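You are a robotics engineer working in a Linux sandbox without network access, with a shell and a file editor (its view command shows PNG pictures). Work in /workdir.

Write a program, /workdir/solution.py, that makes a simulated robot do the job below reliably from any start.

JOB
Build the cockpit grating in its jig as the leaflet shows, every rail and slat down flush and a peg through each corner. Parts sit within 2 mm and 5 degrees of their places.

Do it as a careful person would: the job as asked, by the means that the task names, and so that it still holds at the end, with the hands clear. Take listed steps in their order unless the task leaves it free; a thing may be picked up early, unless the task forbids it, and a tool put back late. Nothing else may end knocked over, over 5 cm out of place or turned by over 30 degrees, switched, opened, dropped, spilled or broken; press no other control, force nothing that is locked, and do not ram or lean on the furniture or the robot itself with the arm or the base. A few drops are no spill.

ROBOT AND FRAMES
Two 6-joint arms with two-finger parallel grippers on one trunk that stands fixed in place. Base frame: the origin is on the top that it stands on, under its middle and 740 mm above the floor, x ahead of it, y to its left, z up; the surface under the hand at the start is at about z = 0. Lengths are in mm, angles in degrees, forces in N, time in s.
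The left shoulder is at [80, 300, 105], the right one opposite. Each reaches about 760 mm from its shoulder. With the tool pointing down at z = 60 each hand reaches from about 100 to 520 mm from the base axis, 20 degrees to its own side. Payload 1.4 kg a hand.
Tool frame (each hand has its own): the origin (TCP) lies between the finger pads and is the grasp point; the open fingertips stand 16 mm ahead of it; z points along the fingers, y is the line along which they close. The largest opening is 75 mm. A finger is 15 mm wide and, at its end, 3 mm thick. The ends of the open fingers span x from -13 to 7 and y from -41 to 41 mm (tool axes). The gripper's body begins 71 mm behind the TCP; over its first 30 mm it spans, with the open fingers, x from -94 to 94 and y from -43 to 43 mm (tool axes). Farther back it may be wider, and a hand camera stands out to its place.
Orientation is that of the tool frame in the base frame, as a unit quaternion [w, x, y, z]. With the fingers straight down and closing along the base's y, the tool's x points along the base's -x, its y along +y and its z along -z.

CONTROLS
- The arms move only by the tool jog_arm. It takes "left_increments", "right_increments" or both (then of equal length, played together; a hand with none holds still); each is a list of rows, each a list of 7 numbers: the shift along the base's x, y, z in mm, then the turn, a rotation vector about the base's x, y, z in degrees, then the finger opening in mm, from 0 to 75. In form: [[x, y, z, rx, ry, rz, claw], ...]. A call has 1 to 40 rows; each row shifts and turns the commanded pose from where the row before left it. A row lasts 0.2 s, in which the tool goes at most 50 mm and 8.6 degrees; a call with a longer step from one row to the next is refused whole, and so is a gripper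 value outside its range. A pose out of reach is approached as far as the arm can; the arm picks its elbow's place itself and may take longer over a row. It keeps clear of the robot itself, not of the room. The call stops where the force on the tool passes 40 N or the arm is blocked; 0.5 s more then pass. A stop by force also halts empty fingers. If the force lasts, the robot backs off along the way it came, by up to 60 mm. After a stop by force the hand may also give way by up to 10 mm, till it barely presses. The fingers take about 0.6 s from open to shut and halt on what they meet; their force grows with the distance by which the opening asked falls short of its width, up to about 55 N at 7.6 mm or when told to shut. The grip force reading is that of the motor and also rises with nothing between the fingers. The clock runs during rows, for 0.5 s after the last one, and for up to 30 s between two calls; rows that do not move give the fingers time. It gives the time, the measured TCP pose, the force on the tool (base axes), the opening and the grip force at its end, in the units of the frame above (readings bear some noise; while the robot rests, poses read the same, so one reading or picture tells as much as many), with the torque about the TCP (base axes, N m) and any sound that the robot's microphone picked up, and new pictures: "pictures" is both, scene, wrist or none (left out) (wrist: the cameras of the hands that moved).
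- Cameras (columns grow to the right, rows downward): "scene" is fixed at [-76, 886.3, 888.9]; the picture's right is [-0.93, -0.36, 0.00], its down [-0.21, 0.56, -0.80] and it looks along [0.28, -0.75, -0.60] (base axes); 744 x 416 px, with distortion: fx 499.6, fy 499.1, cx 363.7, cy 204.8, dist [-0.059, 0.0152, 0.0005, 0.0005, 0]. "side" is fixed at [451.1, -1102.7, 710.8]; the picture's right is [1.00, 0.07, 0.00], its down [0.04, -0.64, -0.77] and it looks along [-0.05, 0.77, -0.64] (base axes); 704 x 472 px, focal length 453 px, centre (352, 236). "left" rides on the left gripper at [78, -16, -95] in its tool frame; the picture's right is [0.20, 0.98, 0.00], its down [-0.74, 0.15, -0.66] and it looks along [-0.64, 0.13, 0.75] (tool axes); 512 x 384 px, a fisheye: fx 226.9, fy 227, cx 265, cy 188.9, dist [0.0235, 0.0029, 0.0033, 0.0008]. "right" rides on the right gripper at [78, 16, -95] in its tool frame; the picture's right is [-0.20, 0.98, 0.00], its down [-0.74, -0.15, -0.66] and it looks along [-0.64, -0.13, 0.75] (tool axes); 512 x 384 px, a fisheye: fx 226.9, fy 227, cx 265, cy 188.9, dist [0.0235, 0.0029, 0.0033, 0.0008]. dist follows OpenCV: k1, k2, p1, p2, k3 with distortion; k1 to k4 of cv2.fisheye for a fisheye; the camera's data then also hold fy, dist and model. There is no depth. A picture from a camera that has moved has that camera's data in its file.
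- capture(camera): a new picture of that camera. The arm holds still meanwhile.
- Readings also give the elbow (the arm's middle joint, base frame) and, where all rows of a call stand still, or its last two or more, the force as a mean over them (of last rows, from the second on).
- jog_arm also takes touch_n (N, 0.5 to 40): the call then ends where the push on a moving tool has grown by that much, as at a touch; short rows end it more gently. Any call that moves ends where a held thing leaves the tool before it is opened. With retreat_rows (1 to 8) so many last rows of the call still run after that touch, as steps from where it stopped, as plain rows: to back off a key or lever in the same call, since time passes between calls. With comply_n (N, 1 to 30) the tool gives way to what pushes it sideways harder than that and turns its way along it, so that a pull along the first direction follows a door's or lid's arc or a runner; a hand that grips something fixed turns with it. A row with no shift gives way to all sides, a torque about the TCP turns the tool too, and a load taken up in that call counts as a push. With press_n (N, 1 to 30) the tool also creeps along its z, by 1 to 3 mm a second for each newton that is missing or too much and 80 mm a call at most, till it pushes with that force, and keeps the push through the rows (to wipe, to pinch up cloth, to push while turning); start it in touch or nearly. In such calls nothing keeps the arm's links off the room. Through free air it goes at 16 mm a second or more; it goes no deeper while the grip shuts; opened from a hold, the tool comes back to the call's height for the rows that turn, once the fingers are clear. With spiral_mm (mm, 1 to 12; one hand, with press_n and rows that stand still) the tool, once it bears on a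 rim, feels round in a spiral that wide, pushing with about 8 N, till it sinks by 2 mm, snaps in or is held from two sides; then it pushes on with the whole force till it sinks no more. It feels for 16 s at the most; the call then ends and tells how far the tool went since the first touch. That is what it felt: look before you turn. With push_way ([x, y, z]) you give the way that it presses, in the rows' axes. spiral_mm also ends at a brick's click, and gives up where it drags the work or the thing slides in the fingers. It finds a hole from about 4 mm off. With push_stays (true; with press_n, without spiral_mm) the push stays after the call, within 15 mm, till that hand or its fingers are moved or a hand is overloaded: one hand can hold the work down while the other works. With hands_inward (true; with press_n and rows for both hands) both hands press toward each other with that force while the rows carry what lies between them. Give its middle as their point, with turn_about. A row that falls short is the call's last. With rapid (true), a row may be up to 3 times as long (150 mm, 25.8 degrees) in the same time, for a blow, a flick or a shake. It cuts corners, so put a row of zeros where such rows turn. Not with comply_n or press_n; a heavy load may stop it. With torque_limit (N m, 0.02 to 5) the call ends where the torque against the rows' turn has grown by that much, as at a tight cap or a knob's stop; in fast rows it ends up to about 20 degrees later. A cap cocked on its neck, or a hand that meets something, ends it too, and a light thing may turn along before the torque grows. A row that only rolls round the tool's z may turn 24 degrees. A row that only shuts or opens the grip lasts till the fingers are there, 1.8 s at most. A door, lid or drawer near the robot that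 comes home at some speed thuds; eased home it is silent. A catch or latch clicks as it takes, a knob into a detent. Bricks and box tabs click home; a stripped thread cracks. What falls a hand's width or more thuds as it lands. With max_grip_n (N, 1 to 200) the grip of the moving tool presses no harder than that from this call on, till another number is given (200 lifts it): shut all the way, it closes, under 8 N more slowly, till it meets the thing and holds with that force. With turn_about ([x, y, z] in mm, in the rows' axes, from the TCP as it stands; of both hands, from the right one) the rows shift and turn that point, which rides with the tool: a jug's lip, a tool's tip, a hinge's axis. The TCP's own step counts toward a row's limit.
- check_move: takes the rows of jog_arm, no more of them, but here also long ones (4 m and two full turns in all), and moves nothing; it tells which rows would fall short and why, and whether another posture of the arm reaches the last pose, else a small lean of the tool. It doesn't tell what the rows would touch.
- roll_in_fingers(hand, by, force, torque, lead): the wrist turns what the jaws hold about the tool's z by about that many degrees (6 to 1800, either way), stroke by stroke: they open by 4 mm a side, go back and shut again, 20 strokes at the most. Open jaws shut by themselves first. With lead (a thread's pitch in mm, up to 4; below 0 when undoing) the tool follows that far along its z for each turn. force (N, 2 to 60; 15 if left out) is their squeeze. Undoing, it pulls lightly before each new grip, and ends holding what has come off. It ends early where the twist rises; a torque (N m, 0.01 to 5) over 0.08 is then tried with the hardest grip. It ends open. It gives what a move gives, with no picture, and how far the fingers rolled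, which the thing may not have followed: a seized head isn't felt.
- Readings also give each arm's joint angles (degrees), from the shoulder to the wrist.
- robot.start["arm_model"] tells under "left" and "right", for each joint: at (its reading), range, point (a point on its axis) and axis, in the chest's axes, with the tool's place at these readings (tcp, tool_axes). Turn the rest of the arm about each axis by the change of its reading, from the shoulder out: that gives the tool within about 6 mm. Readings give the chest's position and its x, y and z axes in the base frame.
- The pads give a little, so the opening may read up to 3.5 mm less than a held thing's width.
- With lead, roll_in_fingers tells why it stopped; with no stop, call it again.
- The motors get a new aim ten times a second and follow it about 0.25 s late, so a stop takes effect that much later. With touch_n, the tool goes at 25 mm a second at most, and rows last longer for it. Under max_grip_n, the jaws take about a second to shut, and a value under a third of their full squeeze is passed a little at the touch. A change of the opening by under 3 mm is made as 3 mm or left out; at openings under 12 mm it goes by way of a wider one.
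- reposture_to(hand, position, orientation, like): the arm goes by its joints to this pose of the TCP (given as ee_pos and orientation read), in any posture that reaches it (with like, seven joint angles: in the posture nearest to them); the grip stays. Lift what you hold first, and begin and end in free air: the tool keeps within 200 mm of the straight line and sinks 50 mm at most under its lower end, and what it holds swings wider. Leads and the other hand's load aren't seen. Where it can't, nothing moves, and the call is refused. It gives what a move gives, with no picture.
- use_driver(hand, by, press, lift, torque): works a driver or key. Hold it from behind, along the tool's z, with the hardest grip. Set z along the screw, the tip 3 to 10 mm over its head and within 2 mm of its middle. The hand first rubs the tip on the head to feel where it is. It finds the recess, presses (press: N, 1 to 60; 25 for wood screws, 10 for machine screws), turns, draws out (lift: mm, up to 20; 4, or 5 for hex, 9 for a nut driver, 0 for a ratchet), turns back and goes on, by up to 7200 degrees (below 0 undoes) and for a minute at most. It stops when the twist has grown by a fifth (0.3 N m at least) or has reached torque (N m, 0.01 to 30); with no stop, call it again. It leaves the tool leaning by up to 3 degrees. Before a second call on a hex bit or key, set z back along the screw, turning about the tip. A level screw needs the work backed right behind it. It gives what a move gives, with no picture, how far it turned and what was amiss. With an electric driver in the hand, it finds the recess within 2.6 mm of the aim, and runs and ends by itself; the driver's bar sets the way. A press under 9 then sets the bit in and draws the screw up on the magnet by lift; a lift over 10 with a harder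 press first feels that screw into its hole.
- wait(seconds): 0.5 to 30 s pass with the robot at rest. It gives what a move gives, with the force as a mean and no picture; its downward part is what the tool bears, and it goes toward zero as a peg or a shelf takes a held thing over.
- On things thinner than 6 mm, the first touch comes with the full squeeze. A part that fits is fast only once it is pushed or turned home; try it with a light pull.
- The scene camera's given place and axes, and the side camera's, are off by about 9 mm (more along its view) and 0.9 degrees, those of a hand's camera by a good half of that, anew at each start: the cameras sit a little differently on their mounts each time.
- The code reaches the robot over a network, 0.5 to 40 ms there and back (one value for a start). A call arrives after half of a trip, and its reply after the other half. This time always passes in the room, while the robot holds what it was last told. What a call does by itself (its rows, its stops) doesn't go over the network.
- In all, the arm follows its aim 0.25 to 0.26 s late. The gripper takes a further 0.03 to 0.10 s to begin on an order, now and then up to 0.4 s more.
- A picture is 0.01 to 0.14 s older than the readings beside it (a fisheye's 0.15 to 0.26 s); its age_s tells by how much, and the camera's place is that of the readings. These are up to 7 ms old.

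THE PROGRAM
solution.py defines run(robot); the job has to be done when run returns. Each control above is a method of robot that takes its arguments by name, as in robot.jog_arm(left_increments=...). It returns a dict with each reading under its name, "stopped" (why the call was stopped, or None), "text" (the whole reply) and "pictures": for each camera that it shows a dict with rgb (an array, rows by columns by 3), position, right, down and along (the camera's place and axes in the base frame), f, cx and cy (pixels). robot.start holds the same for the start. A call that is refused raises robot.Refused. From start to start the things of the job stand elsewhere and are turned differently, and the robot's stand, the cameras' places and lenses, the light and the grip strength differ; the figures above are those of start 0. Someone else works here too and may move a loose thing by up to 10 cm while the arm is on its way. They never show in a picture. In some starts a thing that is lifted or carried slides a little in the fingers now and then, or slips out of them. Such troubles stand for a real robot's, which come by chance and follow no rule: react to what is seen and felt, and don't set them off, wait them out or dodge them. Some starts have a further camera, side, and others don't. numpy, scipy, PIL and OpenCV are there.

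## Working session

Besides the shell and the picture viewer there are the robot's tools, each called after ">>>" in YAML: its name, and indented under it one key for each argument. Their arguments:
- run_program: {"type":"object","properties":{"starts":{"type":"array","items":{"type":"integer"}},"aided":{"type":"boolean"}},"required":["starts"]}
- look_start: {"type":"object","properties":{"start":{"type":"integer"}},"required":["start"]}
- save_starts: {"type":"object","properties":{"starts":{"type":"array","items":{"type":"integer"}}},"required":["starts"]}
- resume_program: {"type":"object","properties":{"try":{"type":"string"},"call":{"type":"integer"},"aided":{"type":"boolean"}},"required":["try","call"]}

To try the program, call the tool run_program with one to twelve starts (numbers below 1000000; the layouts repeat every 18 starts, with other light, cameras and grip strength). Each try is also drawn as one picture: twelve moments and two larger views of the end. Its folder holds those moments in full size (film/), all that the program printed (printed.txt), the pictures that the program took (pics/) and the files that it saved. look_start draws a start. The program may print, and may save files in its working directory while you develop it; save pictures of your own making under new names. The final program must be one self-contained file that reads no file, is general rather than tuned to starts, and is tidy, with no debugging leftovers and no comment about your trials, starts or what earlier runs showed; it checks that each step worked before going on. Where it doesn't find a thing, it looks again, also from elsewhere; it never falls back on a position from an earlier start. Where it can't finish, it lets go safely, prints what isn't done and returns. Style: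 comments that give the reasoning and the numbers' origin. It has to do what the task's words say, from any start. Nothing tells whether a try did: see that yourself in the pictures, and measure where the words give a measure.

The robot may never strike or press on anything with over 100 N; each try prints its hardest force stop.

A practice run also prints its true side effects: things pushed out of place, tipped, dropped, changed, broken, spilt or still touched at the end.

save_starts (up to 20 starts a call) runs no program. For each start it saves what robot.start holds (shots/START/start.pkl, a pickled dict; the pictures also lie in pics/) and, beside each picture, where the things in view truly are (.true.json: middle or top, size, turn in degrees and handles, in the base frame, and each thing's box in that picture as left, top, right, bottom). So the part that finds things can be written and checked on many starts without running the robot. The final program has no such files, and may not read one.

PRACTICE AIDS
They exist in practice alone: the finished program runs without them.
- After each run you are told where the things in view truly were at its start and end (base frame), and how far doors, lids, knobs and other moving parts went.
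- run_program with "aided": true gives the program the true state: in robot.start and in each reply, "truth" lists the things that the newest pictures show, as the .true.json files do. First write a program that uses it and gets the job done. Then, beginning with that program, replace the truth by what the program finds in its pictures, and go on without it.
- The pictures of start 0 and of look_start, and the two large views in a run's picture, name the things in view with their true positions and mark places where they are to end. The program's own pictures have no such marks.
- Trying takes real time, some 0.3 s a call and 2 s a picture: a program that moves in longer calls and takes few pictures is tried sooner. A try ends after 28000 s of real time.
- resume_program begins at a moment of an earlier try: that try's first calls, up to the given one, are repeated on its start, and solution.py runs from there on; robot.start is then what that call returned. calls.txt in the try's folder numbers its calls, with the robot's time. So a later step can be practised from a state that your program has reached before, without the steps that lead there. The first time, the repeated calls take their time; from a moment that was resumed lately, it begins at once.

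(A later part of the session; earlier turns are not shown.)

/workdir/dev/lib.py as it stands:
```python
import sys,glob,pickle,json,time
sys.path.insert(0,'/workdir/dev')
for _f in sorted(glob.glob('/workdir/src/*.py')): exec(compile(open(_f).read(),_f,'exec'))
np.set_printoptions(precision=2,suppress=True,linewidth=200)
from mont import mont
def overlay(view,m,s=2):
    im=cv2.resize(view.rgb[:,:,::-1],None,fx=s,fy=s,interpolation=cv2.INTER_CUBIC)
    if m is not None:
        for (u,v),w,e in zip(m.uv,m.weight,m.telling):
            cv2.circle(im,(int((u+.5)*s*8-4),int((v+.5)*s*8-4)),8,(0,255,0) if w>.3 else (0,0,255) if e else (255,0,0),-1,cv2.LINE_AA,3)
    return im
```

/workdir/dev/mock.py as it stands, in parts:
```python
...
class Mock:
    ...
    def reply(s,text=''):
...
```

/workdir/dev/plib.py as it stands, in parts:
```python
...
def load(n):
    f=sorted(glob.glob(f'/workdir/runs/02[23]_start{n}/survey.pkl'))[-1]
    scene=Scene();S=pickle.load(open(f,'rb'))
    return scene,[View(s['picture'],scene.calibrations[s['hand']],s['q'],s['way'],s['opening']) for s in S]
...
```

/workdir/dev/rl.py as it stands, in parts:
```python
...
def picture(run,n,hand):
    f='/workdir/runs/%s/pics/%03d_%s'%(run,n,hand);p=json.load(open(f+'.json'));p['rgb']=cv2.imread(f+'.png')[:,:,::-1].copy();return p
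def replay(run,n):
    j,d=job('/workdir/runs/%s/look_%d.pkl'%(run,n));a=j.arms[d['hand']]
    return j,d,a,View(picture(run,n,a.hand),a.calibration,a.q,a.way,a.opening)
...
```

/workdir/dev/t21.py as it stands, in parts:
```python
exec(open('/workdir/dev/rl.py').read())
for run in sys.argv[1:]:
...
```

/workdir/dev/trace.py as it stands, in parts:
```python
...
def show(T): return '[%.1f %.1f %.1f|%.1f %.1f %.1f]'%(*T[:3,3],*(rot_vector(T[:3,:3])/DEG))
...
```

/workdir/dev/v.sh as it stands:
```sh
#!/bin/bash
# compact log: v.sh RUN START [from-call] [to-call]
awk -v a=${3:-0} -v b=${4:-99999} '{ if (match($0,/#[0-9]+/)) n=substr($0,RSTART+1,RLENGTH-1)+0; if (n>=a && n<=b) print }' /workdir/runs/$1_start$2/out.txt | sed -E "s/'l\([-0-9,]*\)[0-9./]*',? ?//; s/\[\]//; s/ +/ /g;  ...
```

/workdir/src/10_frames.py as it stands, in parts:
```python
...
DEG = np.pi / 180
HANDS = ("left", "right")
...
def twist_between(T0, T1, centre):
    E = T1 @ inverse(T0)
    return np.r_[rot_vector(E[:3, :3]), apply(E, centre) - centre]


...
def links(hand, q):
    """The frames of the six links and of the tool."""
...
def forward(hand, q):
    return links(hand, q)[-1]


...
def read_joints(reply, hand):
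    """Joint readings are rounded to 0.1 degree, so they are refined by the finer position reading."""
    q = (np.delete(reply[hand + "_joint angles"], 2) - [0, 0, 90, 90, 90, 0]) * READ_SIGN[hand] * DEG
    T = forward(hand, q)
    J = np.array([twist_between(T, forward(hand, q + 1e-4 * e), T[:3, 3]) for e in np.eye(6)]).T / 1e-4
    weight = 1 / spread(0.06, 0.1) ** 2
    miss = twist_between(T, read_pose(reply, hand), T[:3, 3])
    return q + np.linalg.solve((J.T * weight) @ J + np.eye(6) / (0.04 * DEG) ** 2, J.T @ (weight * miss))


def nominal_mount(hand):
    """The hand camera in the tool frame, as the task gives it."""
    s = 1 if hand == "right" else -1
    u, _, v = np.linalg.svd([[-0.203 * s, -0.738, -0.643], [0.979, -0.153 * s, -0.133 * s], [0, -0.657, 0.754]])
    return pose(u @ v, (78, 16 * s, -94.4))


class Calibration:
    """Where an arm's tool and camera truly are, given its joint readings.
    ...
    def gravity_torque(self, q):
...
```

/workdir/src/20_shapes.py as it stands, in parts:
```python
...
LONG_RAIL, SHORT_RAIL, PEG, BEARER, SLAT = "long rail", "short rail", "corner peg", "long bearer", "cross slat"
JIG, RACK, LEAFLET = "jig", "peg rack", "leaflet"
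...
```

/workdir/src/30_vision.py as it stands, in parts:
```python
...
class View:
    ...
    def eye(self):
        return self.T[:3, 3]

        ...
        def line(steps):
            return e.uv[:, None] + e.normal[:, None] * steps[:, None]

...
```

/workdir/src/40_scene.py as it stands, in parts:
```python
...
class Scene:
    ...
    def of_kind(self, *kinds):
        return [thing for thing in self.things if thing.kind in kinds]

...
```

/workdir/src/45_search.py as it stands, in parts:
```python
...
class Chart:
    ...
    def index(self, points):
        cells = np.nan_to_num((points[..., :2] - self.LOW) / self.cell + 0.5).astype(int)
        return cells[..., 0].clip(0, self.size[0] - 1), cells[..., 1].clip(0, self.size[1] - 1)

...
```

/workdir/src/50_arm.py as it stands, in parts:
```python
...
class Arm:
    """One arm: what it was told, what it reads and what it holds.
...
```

```bash
cd /workdir; cat > dev/o.py <<'E'
import sys,cv2,numpy as np
run=sys.argv[1];ims=[cv2.imread('/workdir/runs/%s/o%04d.jpg'%(run,int(n))) for n in sys.argv[2:]]
while len(ims)%2 and len(ims)>1: ims.append(ims[0]*0)
cv2.imwrite('/tmp/a.png',np.vstack([np.hstack(ims[k:k+2]) for k in range(0,len(ims),2)]))
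E
python dev/o.py 027_start6 220 222 225 229
```

```text
(no output)
```

View /tmp/a.png

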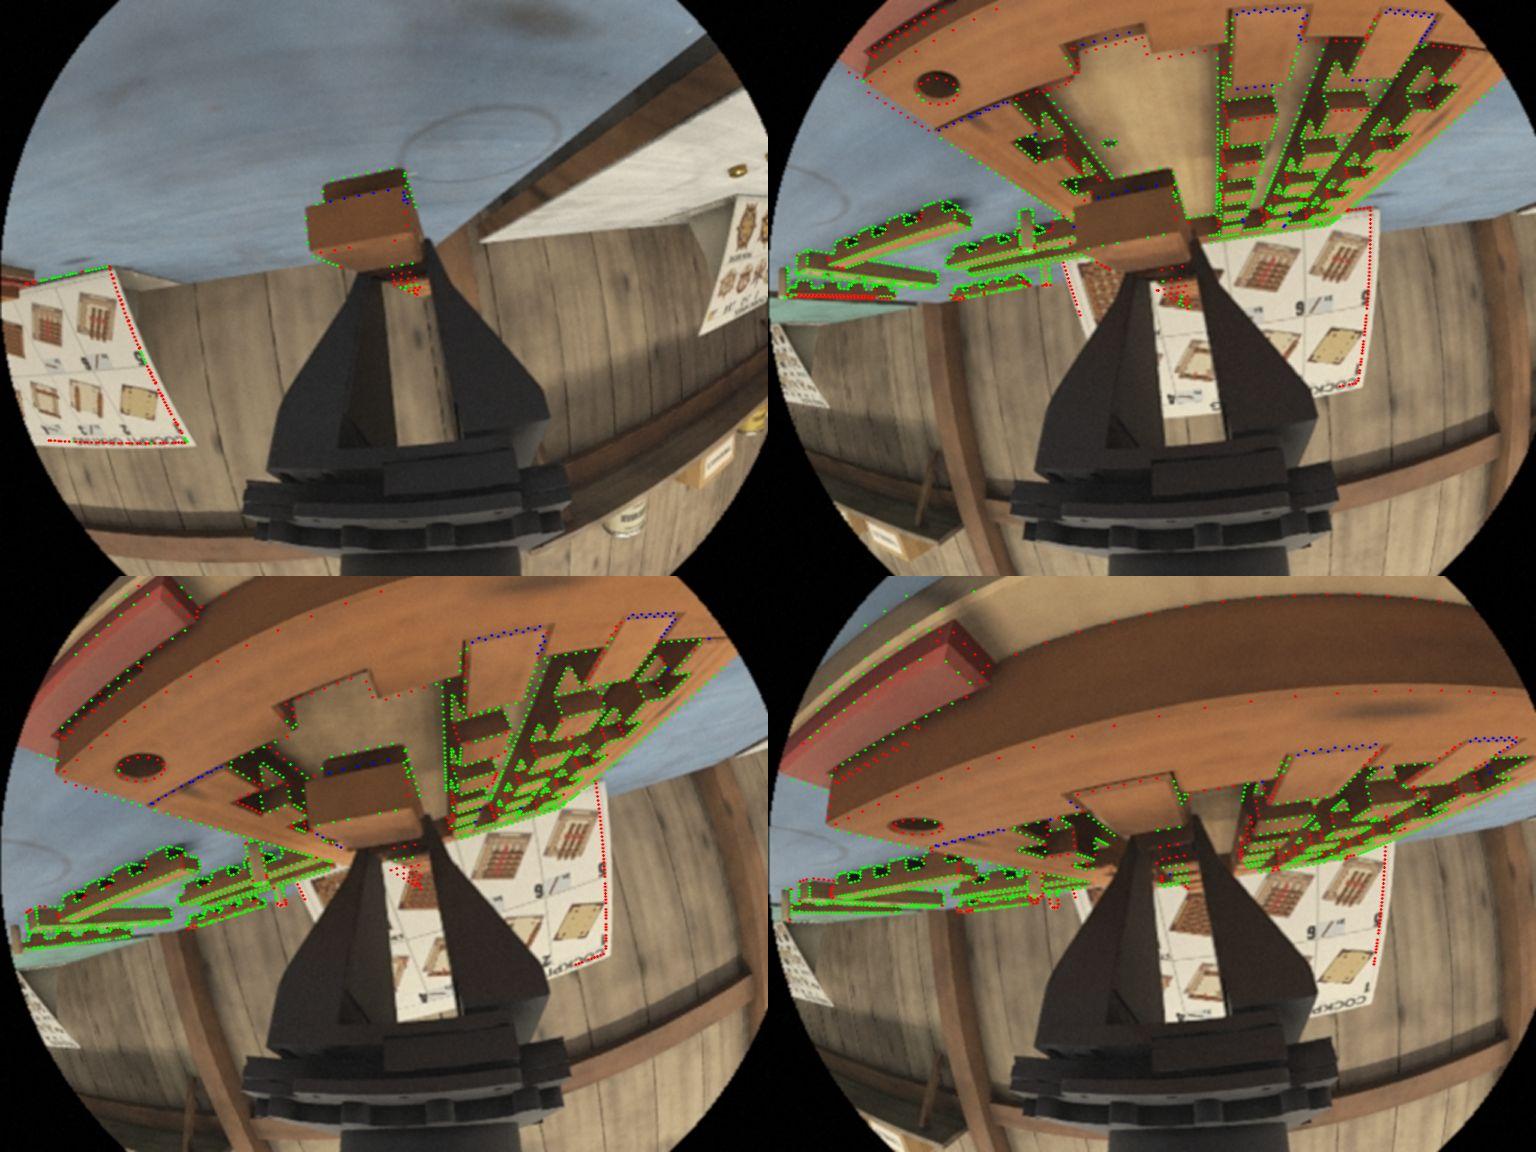

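```bash
cd /workdir; python - <<'E'
import cv2,numpy as np
L=[('10',583),('10',358),('2',166),('6',171),('6',365),('4',558)]
ims=[cv2.resize(cv2.imread('/workdir/runs/027_start%s/o%04d.jpg'%l),None,fx=.9,fy=.9,interpolation=cv2.INTER_AREA) for l in L]
cv2.imwrite('/tmp/a.png',np.vstack([np.hstack(ims[k:k+2]) for k in range(0,6,2)]))
E
for a in "10 580 584" "10 355 359" "2 161 171" "6 165 176" "6 361 366" "4 556 565"; do set -- $a; W=200 dev/v.sh 027 $1 $2 $3 | grep -E "look|LOST|absent" | head -7; echo; done
```

```text
 #583 t906 LOST cp(546,-317)
 look 583 drift 0.21 0.9 ['cp(546,-317)0.19/54', 'lr(383,299)0.07/37', 'sr(251,207)0.17/21']
 look 586 drift 0.06 0.3 
 look 588 drift 0.27 1.4 
 absent {} last ['cp(546,-317)[546.6 -317.2 0.0|0.0 0.0 17.5]']

 #358 t541 LOST cs(450,-25)
 look 358 drift 0.15 0.8 ['cs(450,-25)0.07/123']
 look 360 drift 0.26 1.1 
 look 362 drift 0.49 1.3 
 absent {} last ['cs(446,-23)[446.4 -23.7 0.0|-0.0 -0.0 82.6]']

 look 164 drift 0.14 0.4 
 #166 t285 LOST lb(432,172)
 look 166 drift 0.09 0.4 ['lb(432,172)0.00/234']
 look 169 drift 0.14 0.5 
 look 171 drift 0.07 0.5 
 absent {} last ['lb(473,123)[473.8 123.7 0.0|0.0 -0.0 0.6]']
 look 173 drift 0.09 0.3 ['cp(481,-547)0.37/11', 'cp(452,-496)0.25/15']

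 look 167 drift 0.22 0.7 ['lb(381,112)0.31/146']
 #171 t270 LOST lb(381,112)
 look 171 drift 0.13 0.9 ['lb(381,112)0.27/158']
 look 174 drift 0.17 0.7 
 look 176 drift 0.14 0.9 
 absent {} last ['lb(393,113)[393.1 113.3 0.0|-0.0 0.0 6.4]']
 look 178 drift 0.10 0.5 ['cs(698,-680)0.44/54', 'cp(636,-531)0.32/15']

 look 363 drift 0.17 0.2 ['cp(637,-532)0.42/31']
 #365 t573 LOST cp(637,-532)
 look 365 drift 0.29 0.4 ['cp(378,-769)0.34/30', 'cp(637,-532)0.29/29', 'cs(488,-783)0.51/91']
 look 368 drift 0.35 0.8 
 look 370 drift 0.18 0.9 
 absent {} last ['cp(538,-159)[555.1 -161.9 5.8|-123.4 8.1 123.4]']

 #558 t897 LOST cs(557,-467)
 #558 t897 LOST cp(546,-660)
 #558 t897 LOST cp(669,-439)
 #558 t897 LOST cp(339,-589)
 look 558 drift 0.00 0.0 ['cs(557,-467)0.00/135', 'pr(450,-598)0.00/122', 'cp(546,-660)0.10/28', 'cp(669,-439)0.00/34', 'cp(339,-589)0.00/24']
 look 560 drift 1.10 1.7 ['pr(450,-598)0.00/77']
 look 562 drift 0.17 0.7 
```

View /tmp/a.png

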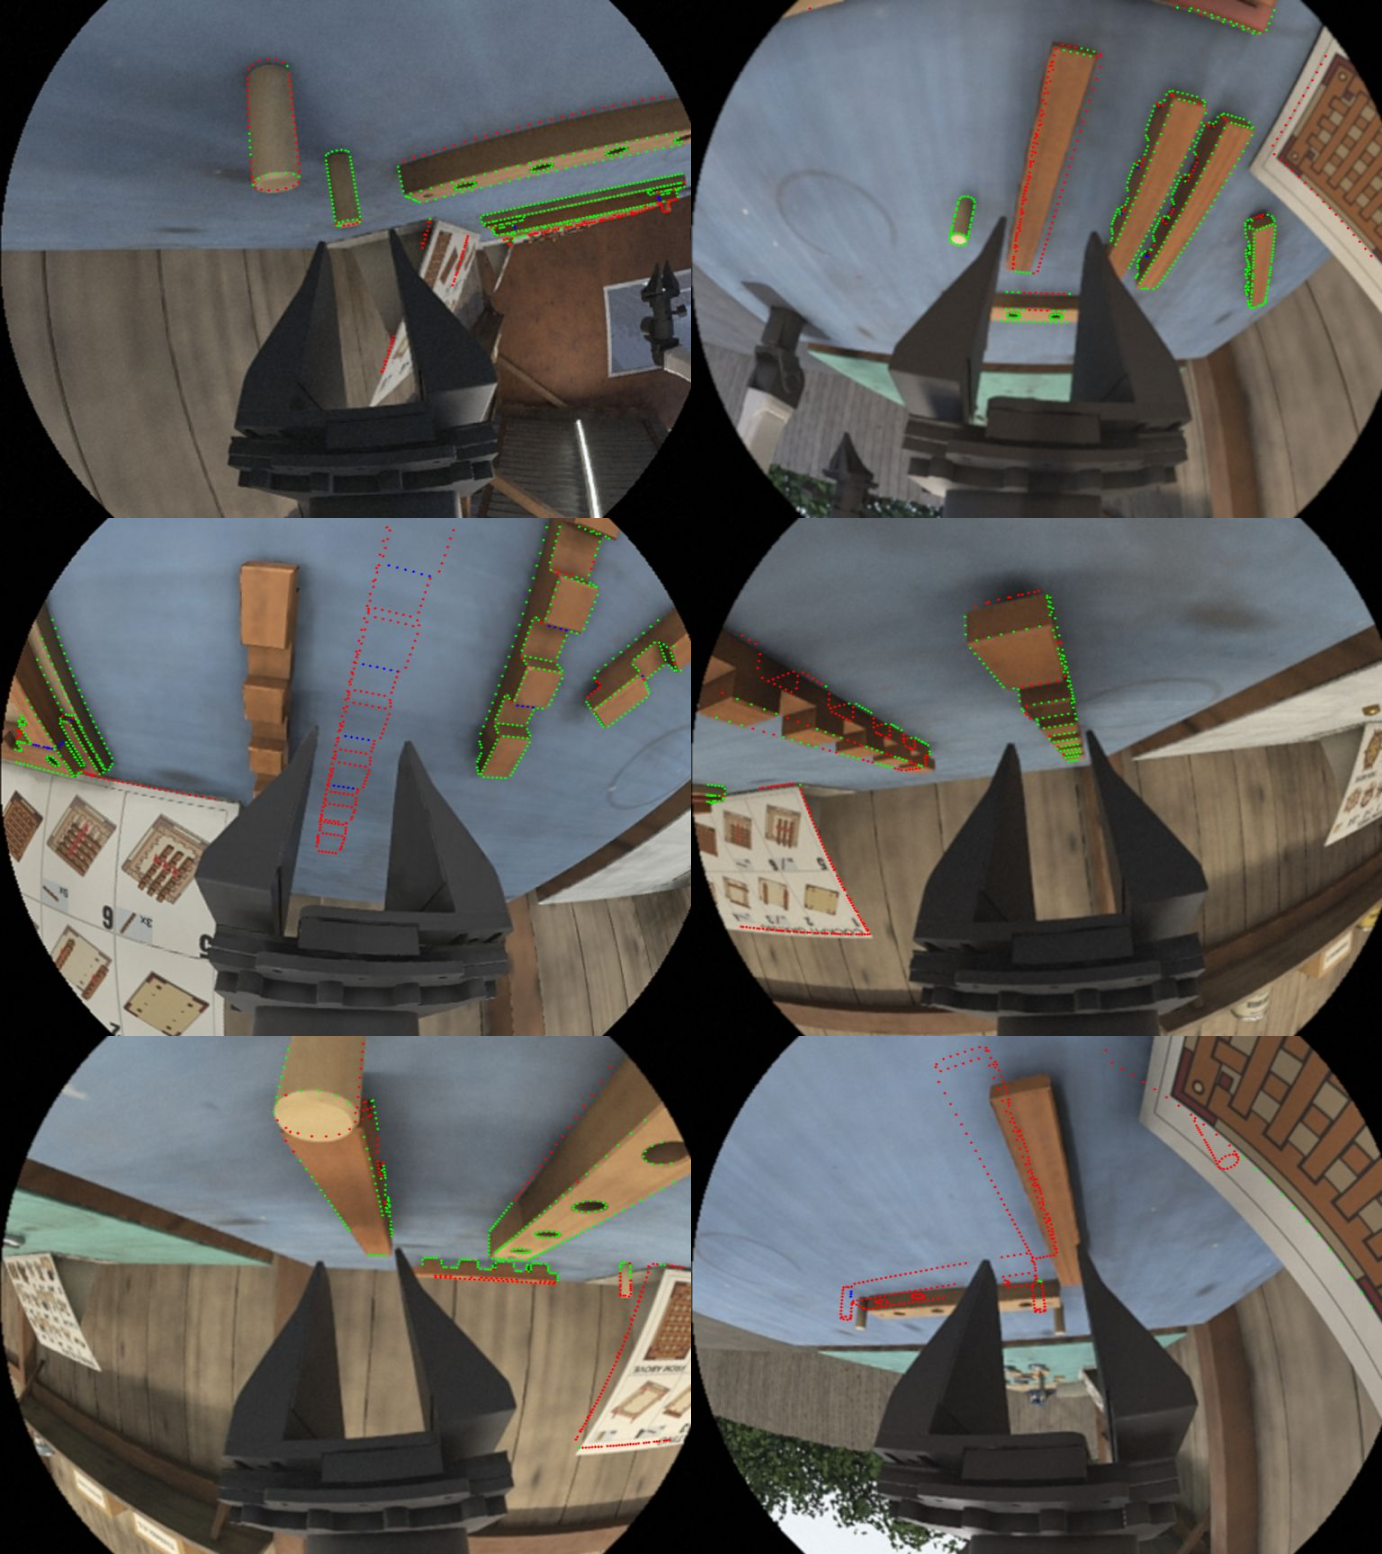

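```bash
cd /workdir; cat > dev/t22.py <<'E'
exec(open('/workdir/dev/rl.py').read())
def moves(run,a,b):
    for m in pickle.load(open('runs/%s/moves.pkl'%run,'rb')):
        if a<=m['n']<=b: print(m['n'],'goal',(m['goal']/DEG).round(1),'step',((m['goal']-m['q0'])/DEG).round(1),'miss',((m['q']-m['goal'])/DEG).round(1),'lead',((m['aim']-m['q'])/DEG).round(1))
np.set_printoptions(precision=1,suppress=True,linewidth=250,formatter={'float':lambda x:'%.1f'%x})
if __name__=='__main__':
    moves(sys.argv[1],int(sys.argv[2]),int(sys.argv[3]))
E
python dev/t22.py 027_start4 553 560; grep -E '^ *(55[4-9])\b' runs/027_start4/calls.txt; cat runs/027_start4/pics/558_right.json | tr -d ' \n'; echo; python - <<'E'
exec(open('/workdir/dev/rl.py').read())
j,d,a,v=replay('027_start4',558);print(a.reply['text'][:700]);print((forward('right',a.q)@nominal_mount('right'))[:3,3])
print([show(t.T) for t in j.scene.of_kind(LEAFLET)],[k for k in d['truth'] if 'leaf' in k['name']])
E
```

```text
554 goal [26.3 8.7 13.9 -30.2 10.9 64.2] step [-0.1 -2.0 -7.1 9.2 -0.0 0.1] miss [0.1 0.1 0.3 0.2 0.0 -0.0] lead [-0.1 -1.0 -0.4 0.5 0.2 0.1]
556 goal [-11.0 54.1 -55.4 -13.3 -28.1 -69.4] step [-37.4 45.3 -69.6 16.7 -38.9 -133.6] miss [0.1 1.7 -3.2 0.4 0.2 0.1] lead [-0.7 -1.4 2.8 0.2 -0.2 -0.0]
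558 goal [-66.2 18.0 5.1 -31.3 22.6 -85.0] step [-55.3 -37.8 63.7 -18.4 50.5 -15.7] miss [-0.1 -0.6 0.4 -0.3 -0.0 -0.2] lead [-0.5 -0.4 0.3 0.2 0.5 0.3]
560 goal [-64.9 11.6 -17.7 -8.2 21.2 -106.8] step [1.3 -5.8 -23.2 23.4 -1.4 -21.6] miss [0.3 -0.5 1.7 -0.5 0.0 -0.2] lead [-0.4 -0.2 -1.3 0.9 -0.2 0.3]
554 888.7 s jog_arm
555 890.2 s jog_arm
556 890.2 s capture
557 897.3 s jog_arm
558 897.3 s capture
559 901.1 s jog_arm
cat: runs/027_start4/pics/558_right.json: No such file or directory
Traceback (most recent call last):
  File "<stdin>", line 2, in <module>
  File "<string>", line 15, in replay
  File "<string>", line 12, in picture
FileNotFoundError: [Errno 2] No such file or directory: '/workdir/runs/027_start4/pics/558_right.json'
```

```bash
cd /workdir; for s in 2 3 4 5 6 10; do ls runs/027_start$s/pics/*.png | wc -l; ls runs/027_start$s/pics/*.png | sort -V | tail -1; done; for a in "10 155 163" "10 346 355" "2 129 136" "5 425 432"; do set -- $a; echo $a; python dev/t22.py 027_start$1 $2 $3 | cut -c1-170; done
```

```text
121
runs/027_start2/pics/466_right.png
56
runs/027_start3/pics/178_right.png
154
runs/027_start4/pics/613_right.png
182
runs/027_start5/pics/698_right.png
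141
runs/027_start6/pics/522_right.png
277
runs/027_start10/pics/916_right.png
10 155 163
155 goal [-74.9 2.7 29.3 -34.9 -0.1 -24.5] step [-0.3 1.4 6.7 -8.7 0.3 0.2] miss [0.1 0.1 -1.1 1.3 -0.0 0.0] lead [-0.4 0.7 0.1 -0.2 0.4 0.2]
156 goal [-74.9 2.5 29.3 -34.9 -0.1 -24.5] step [-0.1 -0.3 1.1 -1.3 0.0 -0.0] miss [-0.2 0.2 -0.4 0.6 0.1 0.3] lead [-0.1 -0.4 0.0 -0.1 0.3 -0.1]
158 goal [-74.3 3.2 30.1 -36.3 -0.1 -24.9] step [0.7 0.5 1.2 -2.0 -0.1 -0.7] miss [-0.4 0.2 -0.0 -0.0 0.1 0.3] lead [0.5 0.6 -0.2 0.2 0.2 -0.5]
159 goal [-74.4 4.9 33.2 -41.1 -0.1 -24.9] step [0.4 1.5 3.1 -4.7 -0.2 -0.3] miss [0.2 0.1 -0.2 0.4 -0.1 -0.3] lead [0.2 0.6 0.0 -0.1 -0.0 -0.2]
160 goal [-74.7 4.9 33.2 -41.1 -0.1 -24.7] step [-0.6 -0.1 0.2 -0.4 0.1 0.4] miss [-0.1 0.3 -0.1 0.2 -0.1 0.2] lead [-0.2 0.4 0.0 -0.0 -0.0 -0.0]
161 goal [-74.4 4.7 33.2 -41.1 -0.1 -24.9] step [0.5 -0.5 0.1 -0.2 0.1 -0.4] miss [0.2 0.0 0.2 -0.1 -0.0 0.0] lead [0.0 -0.3 -0.3 0.3 -0.0 -0.3]
162 goal [-74.7 4.7 33.2 -40.9 -0.1 -24.9] step [-0.5 -0.0 -0.2 0.3 0.1 -0.0] miss [0.0 -0.1 -0.7 1.8 -0.1 -0.1] lead [-0.3 -0.2 -1.1 0.8 -0.0 -0.2]
163 goal [-74.6 1.2 23.8 -26.9 -0.2 -25.0] step [0.1 -3.4 -8.7 12.2 -0.0 -0.1] miss [-0.1 -0.5 0.1 1.0 -0.0 -0.1] lead [-0.2 0.2 -1.4 0.9 -0.0 -0.0]
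10 346 355
347 goal [-40.4 61.2 -61.7 -14.0 -16.4 -56.7] step [0.1 3.7 -6.2 4.0 -0.2 -0.2] miss [-0.0 -0.7 2.5 -1.5 -0.1 -0.1] lead [-0.1 2.9 -5.3 3.5 -0.1 -0.3]
348 goal [-40.3 61.2 -61.7 -14.0 -16.4 -56.7] step [0.1 0.7 -2.5 1.5 0.1 0.1] miss [-0.1 -0.4 4.1 -1.7 -0.1 -0.1] lead [-0.1 3.0 -6.9 4.3 -0.1 -0.3]
349 goal [-40.3 61.2 -61.7 -14.0 -16.4 -56.7] step [0.1 0.4 -4.1 1.7 0.1 0.1] miss [-0.0 0.1 3.7 -0.7 -0.1 -0.1] lead [-0.1 2.7 -6.5 3.9 -0.1 -0.3]
350 goal [-40.3 61.2 -61.7 -14.0 -16.3 -56.7] step [0.1 -0.1 -3.7 0.7 0.2 0.1] miss [-0.1 1.1 2.6 0.5 0.2 -0.1] lead [-0.1 1.7 -5.4 3.1 0.2 -0.3]
351 goal [-40.3 58.5 -52.2 -21.1 -16.4 -56.7] step [0.1 -3.8 6.9 -7.6 -0.2 0.1] miss [-0.0 -0.0 0.6 0.7 0.0 -0.3] lead [-0.2 -0.2 -1.7 0.4 -0.2 -0.1]
352 goal [-40.2 58.5 -52.2 -21.1 -16.4 -56.6] step [0.1 0.0 -0.7 -0.7 0.0 0.4] miss [-0.2 -1.3 -2.7 -0.7 0.0 0.1] lead [-0.1 1.1 -2.4 1.5 -0.2 -0.1]
353 goal [-40.3 58.6 -52.2 -20.9 -16.4 -56.6] step [0.1 1.5 2.7 0.9 -0.0 -0.1] miss [0.0 0.6 0.7 0.9 -0.2 0.1] lead [-0.2 1.9 -2.5 2.1 0.0 -0.1]
354 goal [-40.0 58.5 -52.2 -21.1 -16.3 -56.6] step [0.3 -0.8 -0.7 -1.1 0.2 -0.1] miss [-0.0 -0.6 -0.9 -0.4 -0.1 0.2] lead [0.1 0.5 -3.3 1.8 0.3 -0.2]
355 goal [-40.0 54.9 -56.3 -18.1 -16.5 -56.3] step [0.0 -3.0 -3.2 3.4 -0.1 -0.0] miss [0.0 -0.8 1.9 -0.7 0.3 -0.1] lead [-0.0 1.2 -4.3 2.4 0.1 -0.1]
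2 129 136
129 goal [-41.0 -12.1 42.9 -30.9 0.1 -54.3] step [-0.6 1.7 6.1 -7.5 0.2 -0.4] miss [0.4 0.4 -0.1 0.0 -0.1 -0.3] lead [-0.6 0.2 0.6 -0.6 0.4 0.2]
131 goal [-40.5 -11.5 44.0 -32.5 0.1 -54.1] step [0.1 0.2 1.2 -1.6 0.1 0.5] miss [-0.4 0.1 -0.1 0.0 0.1 -0.0] lead [-0.3 0.2 0.6 -0.5 0.2 0.4]
132 goal [-40.5 -9.6 47.4 -37.7 0.1 -54.0] step [0.5 1.8 3.5 -5.3 -0.1 0.1] miss [0.3 0.0 -0.1 0.1 0.2 0.0] lead [-0.2 0.3 0.7 -0.6 0.1 0.3]
133 goal [-40.8 -9.6 47.4 -37.7 0.1 -54.0] step [-0.6 -0.0 0.1 -0.1 -0.2 -0.0] miss [0.1 0.1 0.2 -0.1 -0.0 -0.0] lead [-0.6 0.2 0.4 -0.4 -0.1 0.3]
134 goal [-40.8 -9.6 47.3 -37.7 0.1 -54.0] step [-0.1 -0.1 -0.3 0.1 0.0 -0.0] miss [-0.3 0.0 -0.6 -0.1 -0.1 0.4] lead [-0.1 0.3 -0.4 -0.4 -0.1 0.0]
135 goal [-40.5 -9.7 47.4 -37.7 0.1 -54.2] step [0.7 -0.1 0.6 0.2 0.1 -0.5] miss [-0.3 0.1 0.3 0.9 -0.1 0.1] lead [0.2 0.3 0.3 -0.2 -0.1 -0.0]
136 goal [-40.5 -13.8 37.4 -22.4 -0.0 -54.4] step [0.2 -4.2 -10.3 14.4 0.0 -0.2] miss [0.4 -0.3 -0.1 0.0 -0.1 -0.2] lead [-0.3 -0.1 -0.5 -0.0 -0.0 0.2]
5 425 432
425 goal [-14.6 53.6 -48.9 -8.1 -8.7 -80.5] step [0.0 1.8 3.5 -3.5 -0.1 -0.2] miss [-0.0 0.1 0.3 -0.1 -0.2 -0.1] lead [-0.2 0.7 0.5 -0.6 -0.2 0.1]
427 goal [-14.2 53.0 -46.7 -9.8 -8.6 -80.5] step [0.4 -0.7 1.9 -1.6 0.3 0.1] miss [-0.2 -0.5 0.6 -0.4 0.2 -0.1] lead [0.2 -0.7 0.0 -0.2 0.0 0.2]
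428 goal [-14.3 52.4 -40.9 -14.9 -8.7 -80.4] step [0.1 -0.1 5.2 -4.7 -0.3 0.3] miss [0.1 -0.5 0.1 -0.0 -0.1 0.2] lead [0.1 -0.4 0.1 -0.3 -0.1 0.4]
429 goal [-14.3 52.5 -41.0 -14.9 -8.6 -80.5] step [-0.1 0.6 -0.2 0.0 0.2 -0.3] miss [0.1 -0.1 -0.6 0.2 -0.1 -0.1] lead [0.0 0.8 0.5 -0.5 0.2 0.2]
430 goal [-14.5 52.5 -40.9 -14.8 -8.6 -80.5] step [-0.4 0.1 0.7 -0.1 0.1 0.1] miss [0.0 0.1 0.5 -0.4 0.0 -0.1] lead [-0.3 0.7 -0.3 -0.0 0.1 0.2]
431 goal [-14.5 52.5 -41.0 -14.8 -8.6 -80.5] step [-0.0 -0.1 -0.6 0.4 0.0 0.1] miss [0.0 0.1 1.4 -0.5 -0.0 -0.2] lead [-0.3 0.6 -1.4 0.7 0.1 0.3]
432 goal [-14.5 51.5 -51.0 -4.9 -8.5 -80.7] step [0.0 -1.1 -11.4 10.4 0.1 0.0] miss [-0.0 0.3 -0.3 -0.1 0.2 -0.1] lead [-0.3 -0.9 0.2 -0.3 -0.1 0.4]
```

```bash
cd /workdir; python - <<'E'
import re
s=open('dev/rl.py').read()
s=s.replace("""    f='/workdir/runs/%s/pics/%03d_%s'%(run,n,hand);""","""    caps=[int(l.split()[0]) for l in open('/workdir/runs/%s/calls.txt'%run) if 'capture' in l]
    fs=sorted([f[:-5] for f in glob.glob('/workdir/runs/%s/pics/*.json'%run) if '/000_' not in f],key=lambda f:int(f.split('/')[-1].split('_')[0]))
    assert len(fs)==len(caps),(len(fs),len(caps));f=fs[caps.index(n)];assert hand in f
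    """)
open('dev/rl.py','w').write(s)
E
cat > dev/t23.py <<'E'
exec(open('/workdir/dev/rl.py').read())
np.set_printoptions(precision=2,suppress=True,linewidth=250)
M=[dict(m,run=s) for s in (2,3,4,5,6,10) for m in pickle.load(open('runs/027_start%d/moves.pkl'%s,'rb'))]
q=np.array([m['q'] for m in M])/DEG;aim=np.array([m['aim'] for m in M])/DEG;goal=np.array([m['goal'] for m in M])/DEG;q0=np.array([m['q0'] for m in M])/DEG
sense=np.array([m['sense'] for m in M]);lead=aim-q
if __name__=='__main__':
  print(len(M))
  for lo,hi in ((-70,-62),(-62,-59),(-59,-56),(-56,-52),(-52,-45),(-45,-35),(-35,-20),(-20,0),(0,20),(20,40),(40,90)):
    k=(aim[:,2]>lo)&(aim[:,2]<=hi)
    print(lo,hi,k.sum(),'q2 min %.1f'%q[k,2].min(),'lead',lead[k].mean(0),'sd',lead[k].std(0),'miss sd',(q-goal)[k].std(0))
E
python dev/t23.py;  python - <<'E'
exec(open('/workdir/dev/rl.py').read())
j,d,a,v=replay('027_start4',558);print(a.reply['text'][:500]);print((forward('right',a.q)@nominal_mount('right'))[:3,3]);p=picture('027_start4',558,'right');print(p['position'],p['age_s'])
print([show(t.T) for t in j.scene.of_kind(LEAFLET)],[k for k in d['truth'] if 'leaf' in k['name']])
E
```

```text
1699
-70 -62 12 q2 min -62.0 lead [-0.03  1.98 -3.95  2.46  0.09 -0.14] sd [0.18 0.9  2.16 1.4  0.17 0.31] miss sd [0.1  0.72 1.65 0.78 0.15 0.1 ]
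-62 -59 53 q2 min -63.6 lead [-0.13  0.55 -0.88  0.5   0.03  0.2 ] sd [0.22 1.09 1.71 1.02 0.34 0.36] miss sd [0.13 0.71 1.49 0.9  0.23 0.17]
-59 -56 72 q2 min -60.9 lead [-0.12  0.26 -0.6   0.25 -0.03  0.14] sd [0.19 1.02 1.36 0.82 0.3  0.32] miss sd [0.12 0.56 1.23 0.75 0.17 0.15]
-56 -52 73 q2 min -58.6 lead [-0.14 -0.04 -0.35  0.42  0.07  0.15] sd [0.2  1.18 1.58 1.53 0.33 0.3 ] miss sd [0.1  0.53 1.15 0.77 0.16 0.16]
-52 -45 84 q2 min -54.3 lead [-0.08 -0.06 -0.02  0.08  0.03  0.1 ] sd [0.24 0.9  1.11 1.03 0.31 0.31] miss sd [0.1  0.45 0.88 0.88 0.2  0.16]
-45 -35 132 q2 min -47.8 lead [ 0.   -0.26  0.13 -0.14 -0.02  0.04] sd [0.22 0.89 0.93 0.72 0.31 0.32] miss sd [0.11 0.42 0.71 0.55 0.19 0.18]
-35 -20 324 q2 min -36.2 lead [ 0.03 -0.18 -0.16  0.05 -0.05  0.08] sd [0.26 0.8  0.81 0.57 0.41 0.34] miss sd [0.12 0.3  0.59 0.44 0.28 0.18]
-20 0 367 q2 min -20.9 lead [-0.07 -0.16 -0.04 -0.02 -0.03  0.05] sd [0.26 0.7  0.56 0.44 0.37 0.32] miss sd [0.16 0.34 0.5  0.39 0.22 0.26]
0 20 310 q2 min -0.3 lead [-0.11 -0.14  0.03 -0.11  0.08  0.12] sd [0.25 0.65 0.56 0.42 0.32 0.33] miss sd [0.17 0.26 0.4  0.33 0.17 0.21]
20 40 149 q2 min 19.9 lead [-0.08 -0.07  0.12 -0.19  0.12  0.04] sd [0.29 0.55 0.55 0.45 0.31 0.34] miss sd [0.19 0.23 0.32 0.35 0.17 0.21]
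40 90 123 q2 min 39.1 lead [-0.18  0.06  0.16 -0.46  0.11  0.13] sd [0.36 0.41 0.5  0.48 0.35 0.39] miss sd [0.25 0.24 0.29 0.29 0.23 0.2 ]
time_s: 897.3
left_ee_pos: [96.3, 514.1, 179.2]
left_orientation: [0.069, -0.639, 0.764, 0.058]
left_contact_force: [0.5, 0.6, -0.3]
left_moment: [0.02, 0.04, 0.03]
left_grip_width: 38.4
left_finger_force: 0.1
left_joint angles: [-80.3, -10.5, 0.0, 100.8, 79.4, 89.9, -0.5]
left_elbow: [55.0, 272.0, 365.1]
right_ee_pos: [573.0, -440.5, 89.6]
right_orientation: [0.232, 0.644, 0.715, -0.144]
right_contact_force: [-8.6, 1.2, -3.0]
right_moment: [-0.05, -0.18, 0.01]
right_grip_width: 38.0
right_finge
[ 570.01 -324.23  131.11]
[570.6, -323.4, 130.8] 0.195
['[615.8 -186.0 4.5|-0.2 28.8 -3.0]'] []
```

```bash
cd /workdir; cat > dev/t24.py <<'E'
__name__='x';exec(open('/workdir/dev/t23.py').read())
run=np.array([m['run'] for m in M]);hand=np.array([m['hand'] for m in M]);load=np.array([{None:0,LONG_RAIL:1.1,SHORT_RAIL:.8,BEARER:.5,SLAT:.35,PEG:0}[m['load']] for m in M]);stride=np.array([m['stride'] for m in M])
tau=np.array([Calibration(m['hand']).gravity_torque(m['q'])+Calibration.MEAN_TORQUE for m in M])
step=goal-q0
# load torque per joint
def lt(m):
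    fr=links(m['hand'],m['q']);p=fr[-1][:3,3];return np.array([T[:3,a]@np.cross(p-T[:3,3],[0,0,1]) for T,a in zip(fr,(2,1,1,1,0,2))])/Arm.STIFFNESS/DEG
LT=np.array([lt(m) for m in M])*load[:,None]
for j in range(6):
  print('joint',j)
  for name,sel in (('big',np.abs(step[:,j])>8),('mid',(np.abs(step[:,j])>1.5)&(np.abs(step[:,j])<=8)),('small',(np.abs(step[:,j])<=1.5))):
    k=sel&(sense[:,j]!=0)&(aim[:,2]>-45)&(np.abs(q-q0)[:,j]>.1)
    t=tau[:,min(max(j-1,0),3)]
    X=np.c_[np.ones(len(M)),sense[:,j],t-t.mean(),sense[:,j]*(abs(t)-abs(t).mean()),LT[:,j]]
    c=np.linalg.lstsq(X[k],lead[k,j],rcond=None)[0];r=lead[:,j]-X@c
    groups=[(r[k&(run==a)&(hand==h)].mean(),(r*sense[:,j])[k&(run==a)&(hand==h)].mean()) for a in (2,3,4,5,6,10) for h in HANDS if (k&(run==a)&(hand==h)).sum()>12]
    print('  %5s n %4d'%(name,k.sum()),c,'resid %.2f mad %.2f'%(r[k].std(),1.48*np.median(abs(r[k]))),'miss now %.2f mad %.2f'%((q-goal)[k,j].std(),1.48*np.median(abs(q-goal)[k,j])),'group sd',np.std(groups,0))
E
python dev/t24.py
```

```text
joint 0
    big n  318 [-0.05  0.23  0.    0.01  0.  ] resid 0.21 mad 0.19 miss now 0.22 mad 0.18 group sd [0.05 0.06]
    mid n  115 [-0.06  0.24  0.02 -0.01  0.  ] resid 0.17 mad 0.17 miss now 0.18 mad 0.18 group sd [0.04 0.04]
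  small n  376 [-0.08  0.25  0.01  0.    0.  ] resid 0.19 mad 0.15 miss now 0.17 mad 0.14 group sd [0.07 0.02]
joint 1
    big n  259 [-0.18  0.63 -0.03  0.04  0.67] resid 0.35 mad 0.28 miss now 0.39 mad 0.32 group sd [0.12 0.07]
    mid n  263 [-0.15  0.66 -0.04  0.04  0.61] resid 0.31 mad 0.28 miss now 0.29 mad 0.28 group sd [0.16 0.09]
  small n  627 [-0.08  0.65 -0.02  0.06  1.03] resid 0.34 mad 0.31 miss now 0.29 mad 0.26 group sd [0.14 0.04]
joint 2
    big n  386 [-0.05  0.47 -0.26 -0.01  0.86] resid 0.61 mad 0.49 miss now 0.59 mad 0.42 group sd [0.26 0.12]
    mid n  428 [-0.05  0.37 -0.11 -0.03  0.56] resid 0.58 mad 0.51 miss now 0.45 mad 0.36 group sd [0.28 0.18]
  small n  435 [ 0.03  0.26  0.05 -0.19  0.94] resid 0.52 mad 0.48 miss now 0.47 mad 0.38 group sd [0.28 0.11]
joint 3
    big n  387 [-0.01  0.34  0.26 -0.02  1.34] resid 0.47 mad 0.43 miss now 0.48 mad 0.42 group sd [0.23 0.1 ]
    mid n  447 [0.02 0.29 0.52 0.34 1.88] resid 0.43 mad 0.37 miss now 0.36 mad 0.33 group sd [0.2  0.17]
  small n  401 [-0.04  0.2   0.07  0.07  1.6 ] resid 0.41 mad 0.41 miss now 0.37 mad 0.29 group sd [0.2 0.1]
joint 4
    big n  171 [-0.01  0.31 -0.78 -1.08  1.39] resid 0.27 mad 0.26 miss now 0.39 mad 0.36 group sd [0.09 0.05]
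    mid n  119 [ 0.01  0.39 -0.29  0.61  1.21] resid 0.20 mad 0.19 miss now 0.28 mad 0.28 group sd [0.05 0.04]
  small n  457 [ 0.02  0.29 -0.1   0.65  0.79] resid 0.20 mad 0.18 miss now 0.20 mad 0.18 group sd [0.04 0.03]
joint 5
    big n  262 [ 0.08  0.28 -0.05  0.49  0.66] resid 0.29 mad 0.30 miss now 0.28 mad 0.26 group sd [0.17 0.07]
    mid n   86 [ 0.09  0.25  0.04  0.65 -1.69] resid 0.29 mad 0.32 miss now 0.24 mad 0.23 group sd [0.16 0.07]
  small n  462 [ 0.08  0.2  -0.1  -0.11 -0.08] resid 0.27 mad 0.25 miss now 0.22 mad 0.18 group sd [0.13 0.05]
```

```bash
cd /workdir; cat > dev/t25.py <<'E'
__name__='x';exec(open('/workdir/dev/t23.py').read())
run=np.array([m['run'] for m in M]);hand=np.array([m['hand'] for m in M]);load=np.array([{None:0,LONG_RAIL:1.1,SHORT_RAIL:.8,BEARER:.5,SLAT:.35,PEG:0}[m['load']] for m in M]);stride=np.array([m['stride'] for m in M])
tau=np.array([Calibration(m['hand']).gravity_torque(m['q'])+Calibration.MEAN_TORQUE for m in M])
step=goal-q0
def lt(m):
    fr=links(m['hand'],m['q']);p=fr[-1][:3,3];return np.array([T[:3,a]@np.cross(p-T[:3,3],[0,0,1]) for T,a in zip(fr,(2,1,1,1,0,2))])/Arm.STIFFNESS/DEG
LT=np.array([lt(m) for m in M])*load[:,None]
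def jac(m):
    q=(m['q']+m['aim'])/2;T=forward(m['hand'],q);J=np.array([twist_between(T,forward(m['hand'],q+1e-4*e),T[:3,3]) for e in np.eye(6)]).T/1e-4
    J[:3]=T[:3,:3].T@J[:3]/DEG;return np.linalg.inv(J)/DEG
JI=np.array([jac(m) for m in M])
ok=(sense!=0)&(np.abs(q-q0)>.1)
for a in (2,3,4,5,6,10):
  for h in HANDS:
    k=(run==a)&(hand==h)
    if a==3: k&=np.array([m['n']<150 for m in M])
    if k.sum()<50: continue
    X=np.concatenate([JI,sense[:,:,None]*np.eye(6),(sense*[0,1,0,0,0,0]*(tau[:,:1]-8))[:,:,None],LT[:,:,None]],2)
    X2=np.concatenate([np.eye(6)+0*JI,X[:,:,6:]],2);X3=np.concatenate([X,np.eye(6)[:,1:4]+0*JI[:,:,:3]],2)
    sel=ok&k[:,None]
    for name,Y in (('cart',X),('joint',X2),('both',X3)):
        w=np.ones(sel.sum())
        for _ in range(5):
            c=np.linalg.lstsq(Y[sel]*w[:,None],lead[sel]*w,rcond=None)[0];r=lead-Y@c;w=1/np.sqrt(1+(r[sel]/.5)**2)
        print(a,h[0],name,c if name!='joint' else '','sd',np.array([r[sel[:,j],j].std() for j in range(6)]))
E
python dev/t25.py
```

```text
2 l cart [ 0.02 -0.08  0.02 -0.3   0.36 -0.12  0.25  0.61  0.36  0.24  0.37  0.25  0.09  1.29] sd [0.22 0.28 0.56 0.34 0.2  0.28]
2 l joint  sd [0.25 0.31 0.63 0.38 0.21 0.28]
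2 l both [ 0.02 -0.09  0.04 -0.34  0.26 -1.57  0.24  0.6   0.39  0.25  0.37  0.24  0.09  1.24 -0.01 -0.38  0.37] sd [0.22 0.28 0.56 0.34 0.2  0.28]
2 r cart [-0.1   0.06  0.1   0.47 -0.03 -0.63  0.19  0.63  0.42  0.25  0.3   0.22  0.06  1.07] sd [0.18 0.28 0.45 0.35 0.16 0.27]
2 r joint  sd [0.19 0.3  0.44 0.36 0.17 0.27]
2 r both [-0.11  0.07  0.1   0.42 -0.02  0.32  0.19  0.63  0.44  0.25  0.3   0.22  0.06  0.79 -0.    0.09 -0.31] sd [0.18 0.28 0.43 0.34 0.16 0.27]
3 r cart [ 0.06 -0.05  0.09  0.16  0.21 -0.19  0.19  0.58  0.32  0.13  0.27  0.26  0.04  0.96] sd [0.13 0.16 0.18 0.22 0.15 0.16]
3 r joint  sd [0.14 0.16 0.2  0.23 0.15 0.17]
3 r both [ 0.05 -0.01  0.1   0.3   0.15 -0.35  0.2   0.6   0.32  0.13  0.27  0.26  0.05  0.69 -0.15 -0.04 -0.02] sd [0.13 0.16 0.18 0.21 0.15 0.16]
4 l cart [-0.05  0.02  0.03  0.71 -0.43 -0.18  0.2   0.61  0.3   0.22  0.35  0.19  0.06  1.51] sd [0.2  0.33 0.62 0.45 0.18 0.21]
4 l joint  sd [0.22 0.31 0.59 0.46 0.19 0.22]
4 l both [-0.05  0.02  0.03  0.57 -0.38 -0.59  0.2   0.62  0.32  0.22  0.35  0.19  0.06  1.33  0.   -0.21  0.06] sd [0.2  0.32 0.59 0.45 0.18 0.2 ]
4 r cart [ 0.02  0.01 -0.12 -0.34 -1.3   0.77  0.27  0.6   0.36  0.21  0.28  0.19  0.04  1.11] sd [0.18 0.37 0.68 0.64 0.2  0.19]
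4 r joint  sd [0.19 0.46 0.86 0.67 0.21 0.2 ]
4 r both [ 0.02  0.02 -0.12 -0.07 -1.25  1.4   0.28  0.59  0.35  0.2   0.29  0.18  0.04  0.87 -0.13  0.2  -0.22] sd [0.18 0.36 0.67 0.62 0.2  0.19]
5 r cart [ 0.05 -0.02 -0.2  -0.19 -0.88 -1.01  0.23  0.62  0.4   0.29  0.29  0.24  0.05  1.46] sd [0.19 0.33 0.61 0.42 0.17 0.29]
5 r joint  sd [0.2  0.39 0.71 0.47 0.17 0.31]
5 r both [ 0.05 -0.02 -0.2  -0.06 -0.85 -0.98  0.23  0.62  0.4   0.28  0.29  0.24  0.05  1.3  -0.09  0.03 -0.06] sd [0.19 0.33 0.61 0.42 0.17 0.29]
6 r cart [-0.05 -0.03  0.04 -0.54 -0.45 -0.62  0.23  0.58  0.38  0.33  0.38  0.23  0.03  1.27] sd [0.17 0.34 0.57 0.38 0.19 0.19]
6 r joint  sd [0.17 0.42 0.69 0.46 0.21 0.19]
6 r both [-0.04 -0.02  0.04 -0.46 -0.46 -1.6   0.23  0.59  0.41  0.34  0.38  0.23  0.04  1.05 -0.09 -0.25  0.2 ] sd [0.17 0.33 0.56 0.38 0.19 0.19]
10 l cart [ 0.16  0.07  0.19  0.73 -1.15  1.4   0.23  0.6   0.33  0.28  0.27  0.22  0.05  1.01] sd [0.15 0.3  0.6  0.47 0.17 0.19]
10 l joint  sd [0.15 0.56 1.21 0.85 0.18 0.19]
10 l both [ 0.16  0.08  0.2   0.92 -1.19  1.18  0.23  0.6   0.33  0.28  0.26  0.22  0.05  0.88 -0.1   0.03  0.01] sd [0.16 0.31 0.59 0.46 0.17 0.19]
10 r cart [ 0.05  0.17 -0.14 -0.47 -0.1   0.84  0.21  0.7   0.2   0.18  0.31  0.35  0.    2.31] sd [0.14 0.44 0.77 0.47 0.26 0.22]
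10 r joint  sd [0.15 0.47 0.82 0.48 0.33 0.21]
10 r both [ 0.06  0.17 -0.14 -0.14 -0.09 -0.06  0.22  0.62  0.21  0.19  0.32  0.35  0.02  1.98 -0.17 -0.12  0.18] sd [0.13 0.44 0.77 0.47 0.26 0.21]
```

```bash
cd /workdir; cat > dev/t26.py <<'E'
src=open('/workdir/dev/t25.py').read();exec(src[:src.index('for a in (2,3')])
F=np.array([.22,.61,.37,.25,.3,.22]);r=lead-sense*(F+[0,1,0,0,0,0]*(tau[:,:1]-8)*.05)-1.2*LT
im=np.full((1000,1600,3),255,np.uint8)
for row,(a,h) in enumerate(((5,'right'),(4,'right'),(6,'right'),(10,'left'))):
    k=np.flatnonzero((run==a)&(hand==h)&ok[:,1:4].all(1));y0=125+250*row;cv2.line(im,(0,y0),(1600,y0),(200,200,200))
    for i in k:
        c=np.linalg.solve(JI[i],r[i]*[0,1,1,1,0,0]);rad=np.array([np.cos(M[i]['q'][0]),np.sin(M[i]['q'][0]),0]);x=int(M[i]['n']*2.4)
        for v,col in ((r[i,2]*40,(255,0,0)),(r[i,1:4].sum()*40,(0,160,0)),(r[i,1]*40,(0,0,255))):
            cv2.circle(im,(x,int(y0-v)),3 if abs(step[i,2])>3 else 2,col,-1 if sense[i,2]>0 else 1)
cv2.imwrite('/tmp/a.png',im)
E
python dev/t26.py
```

```text
(no output)
```

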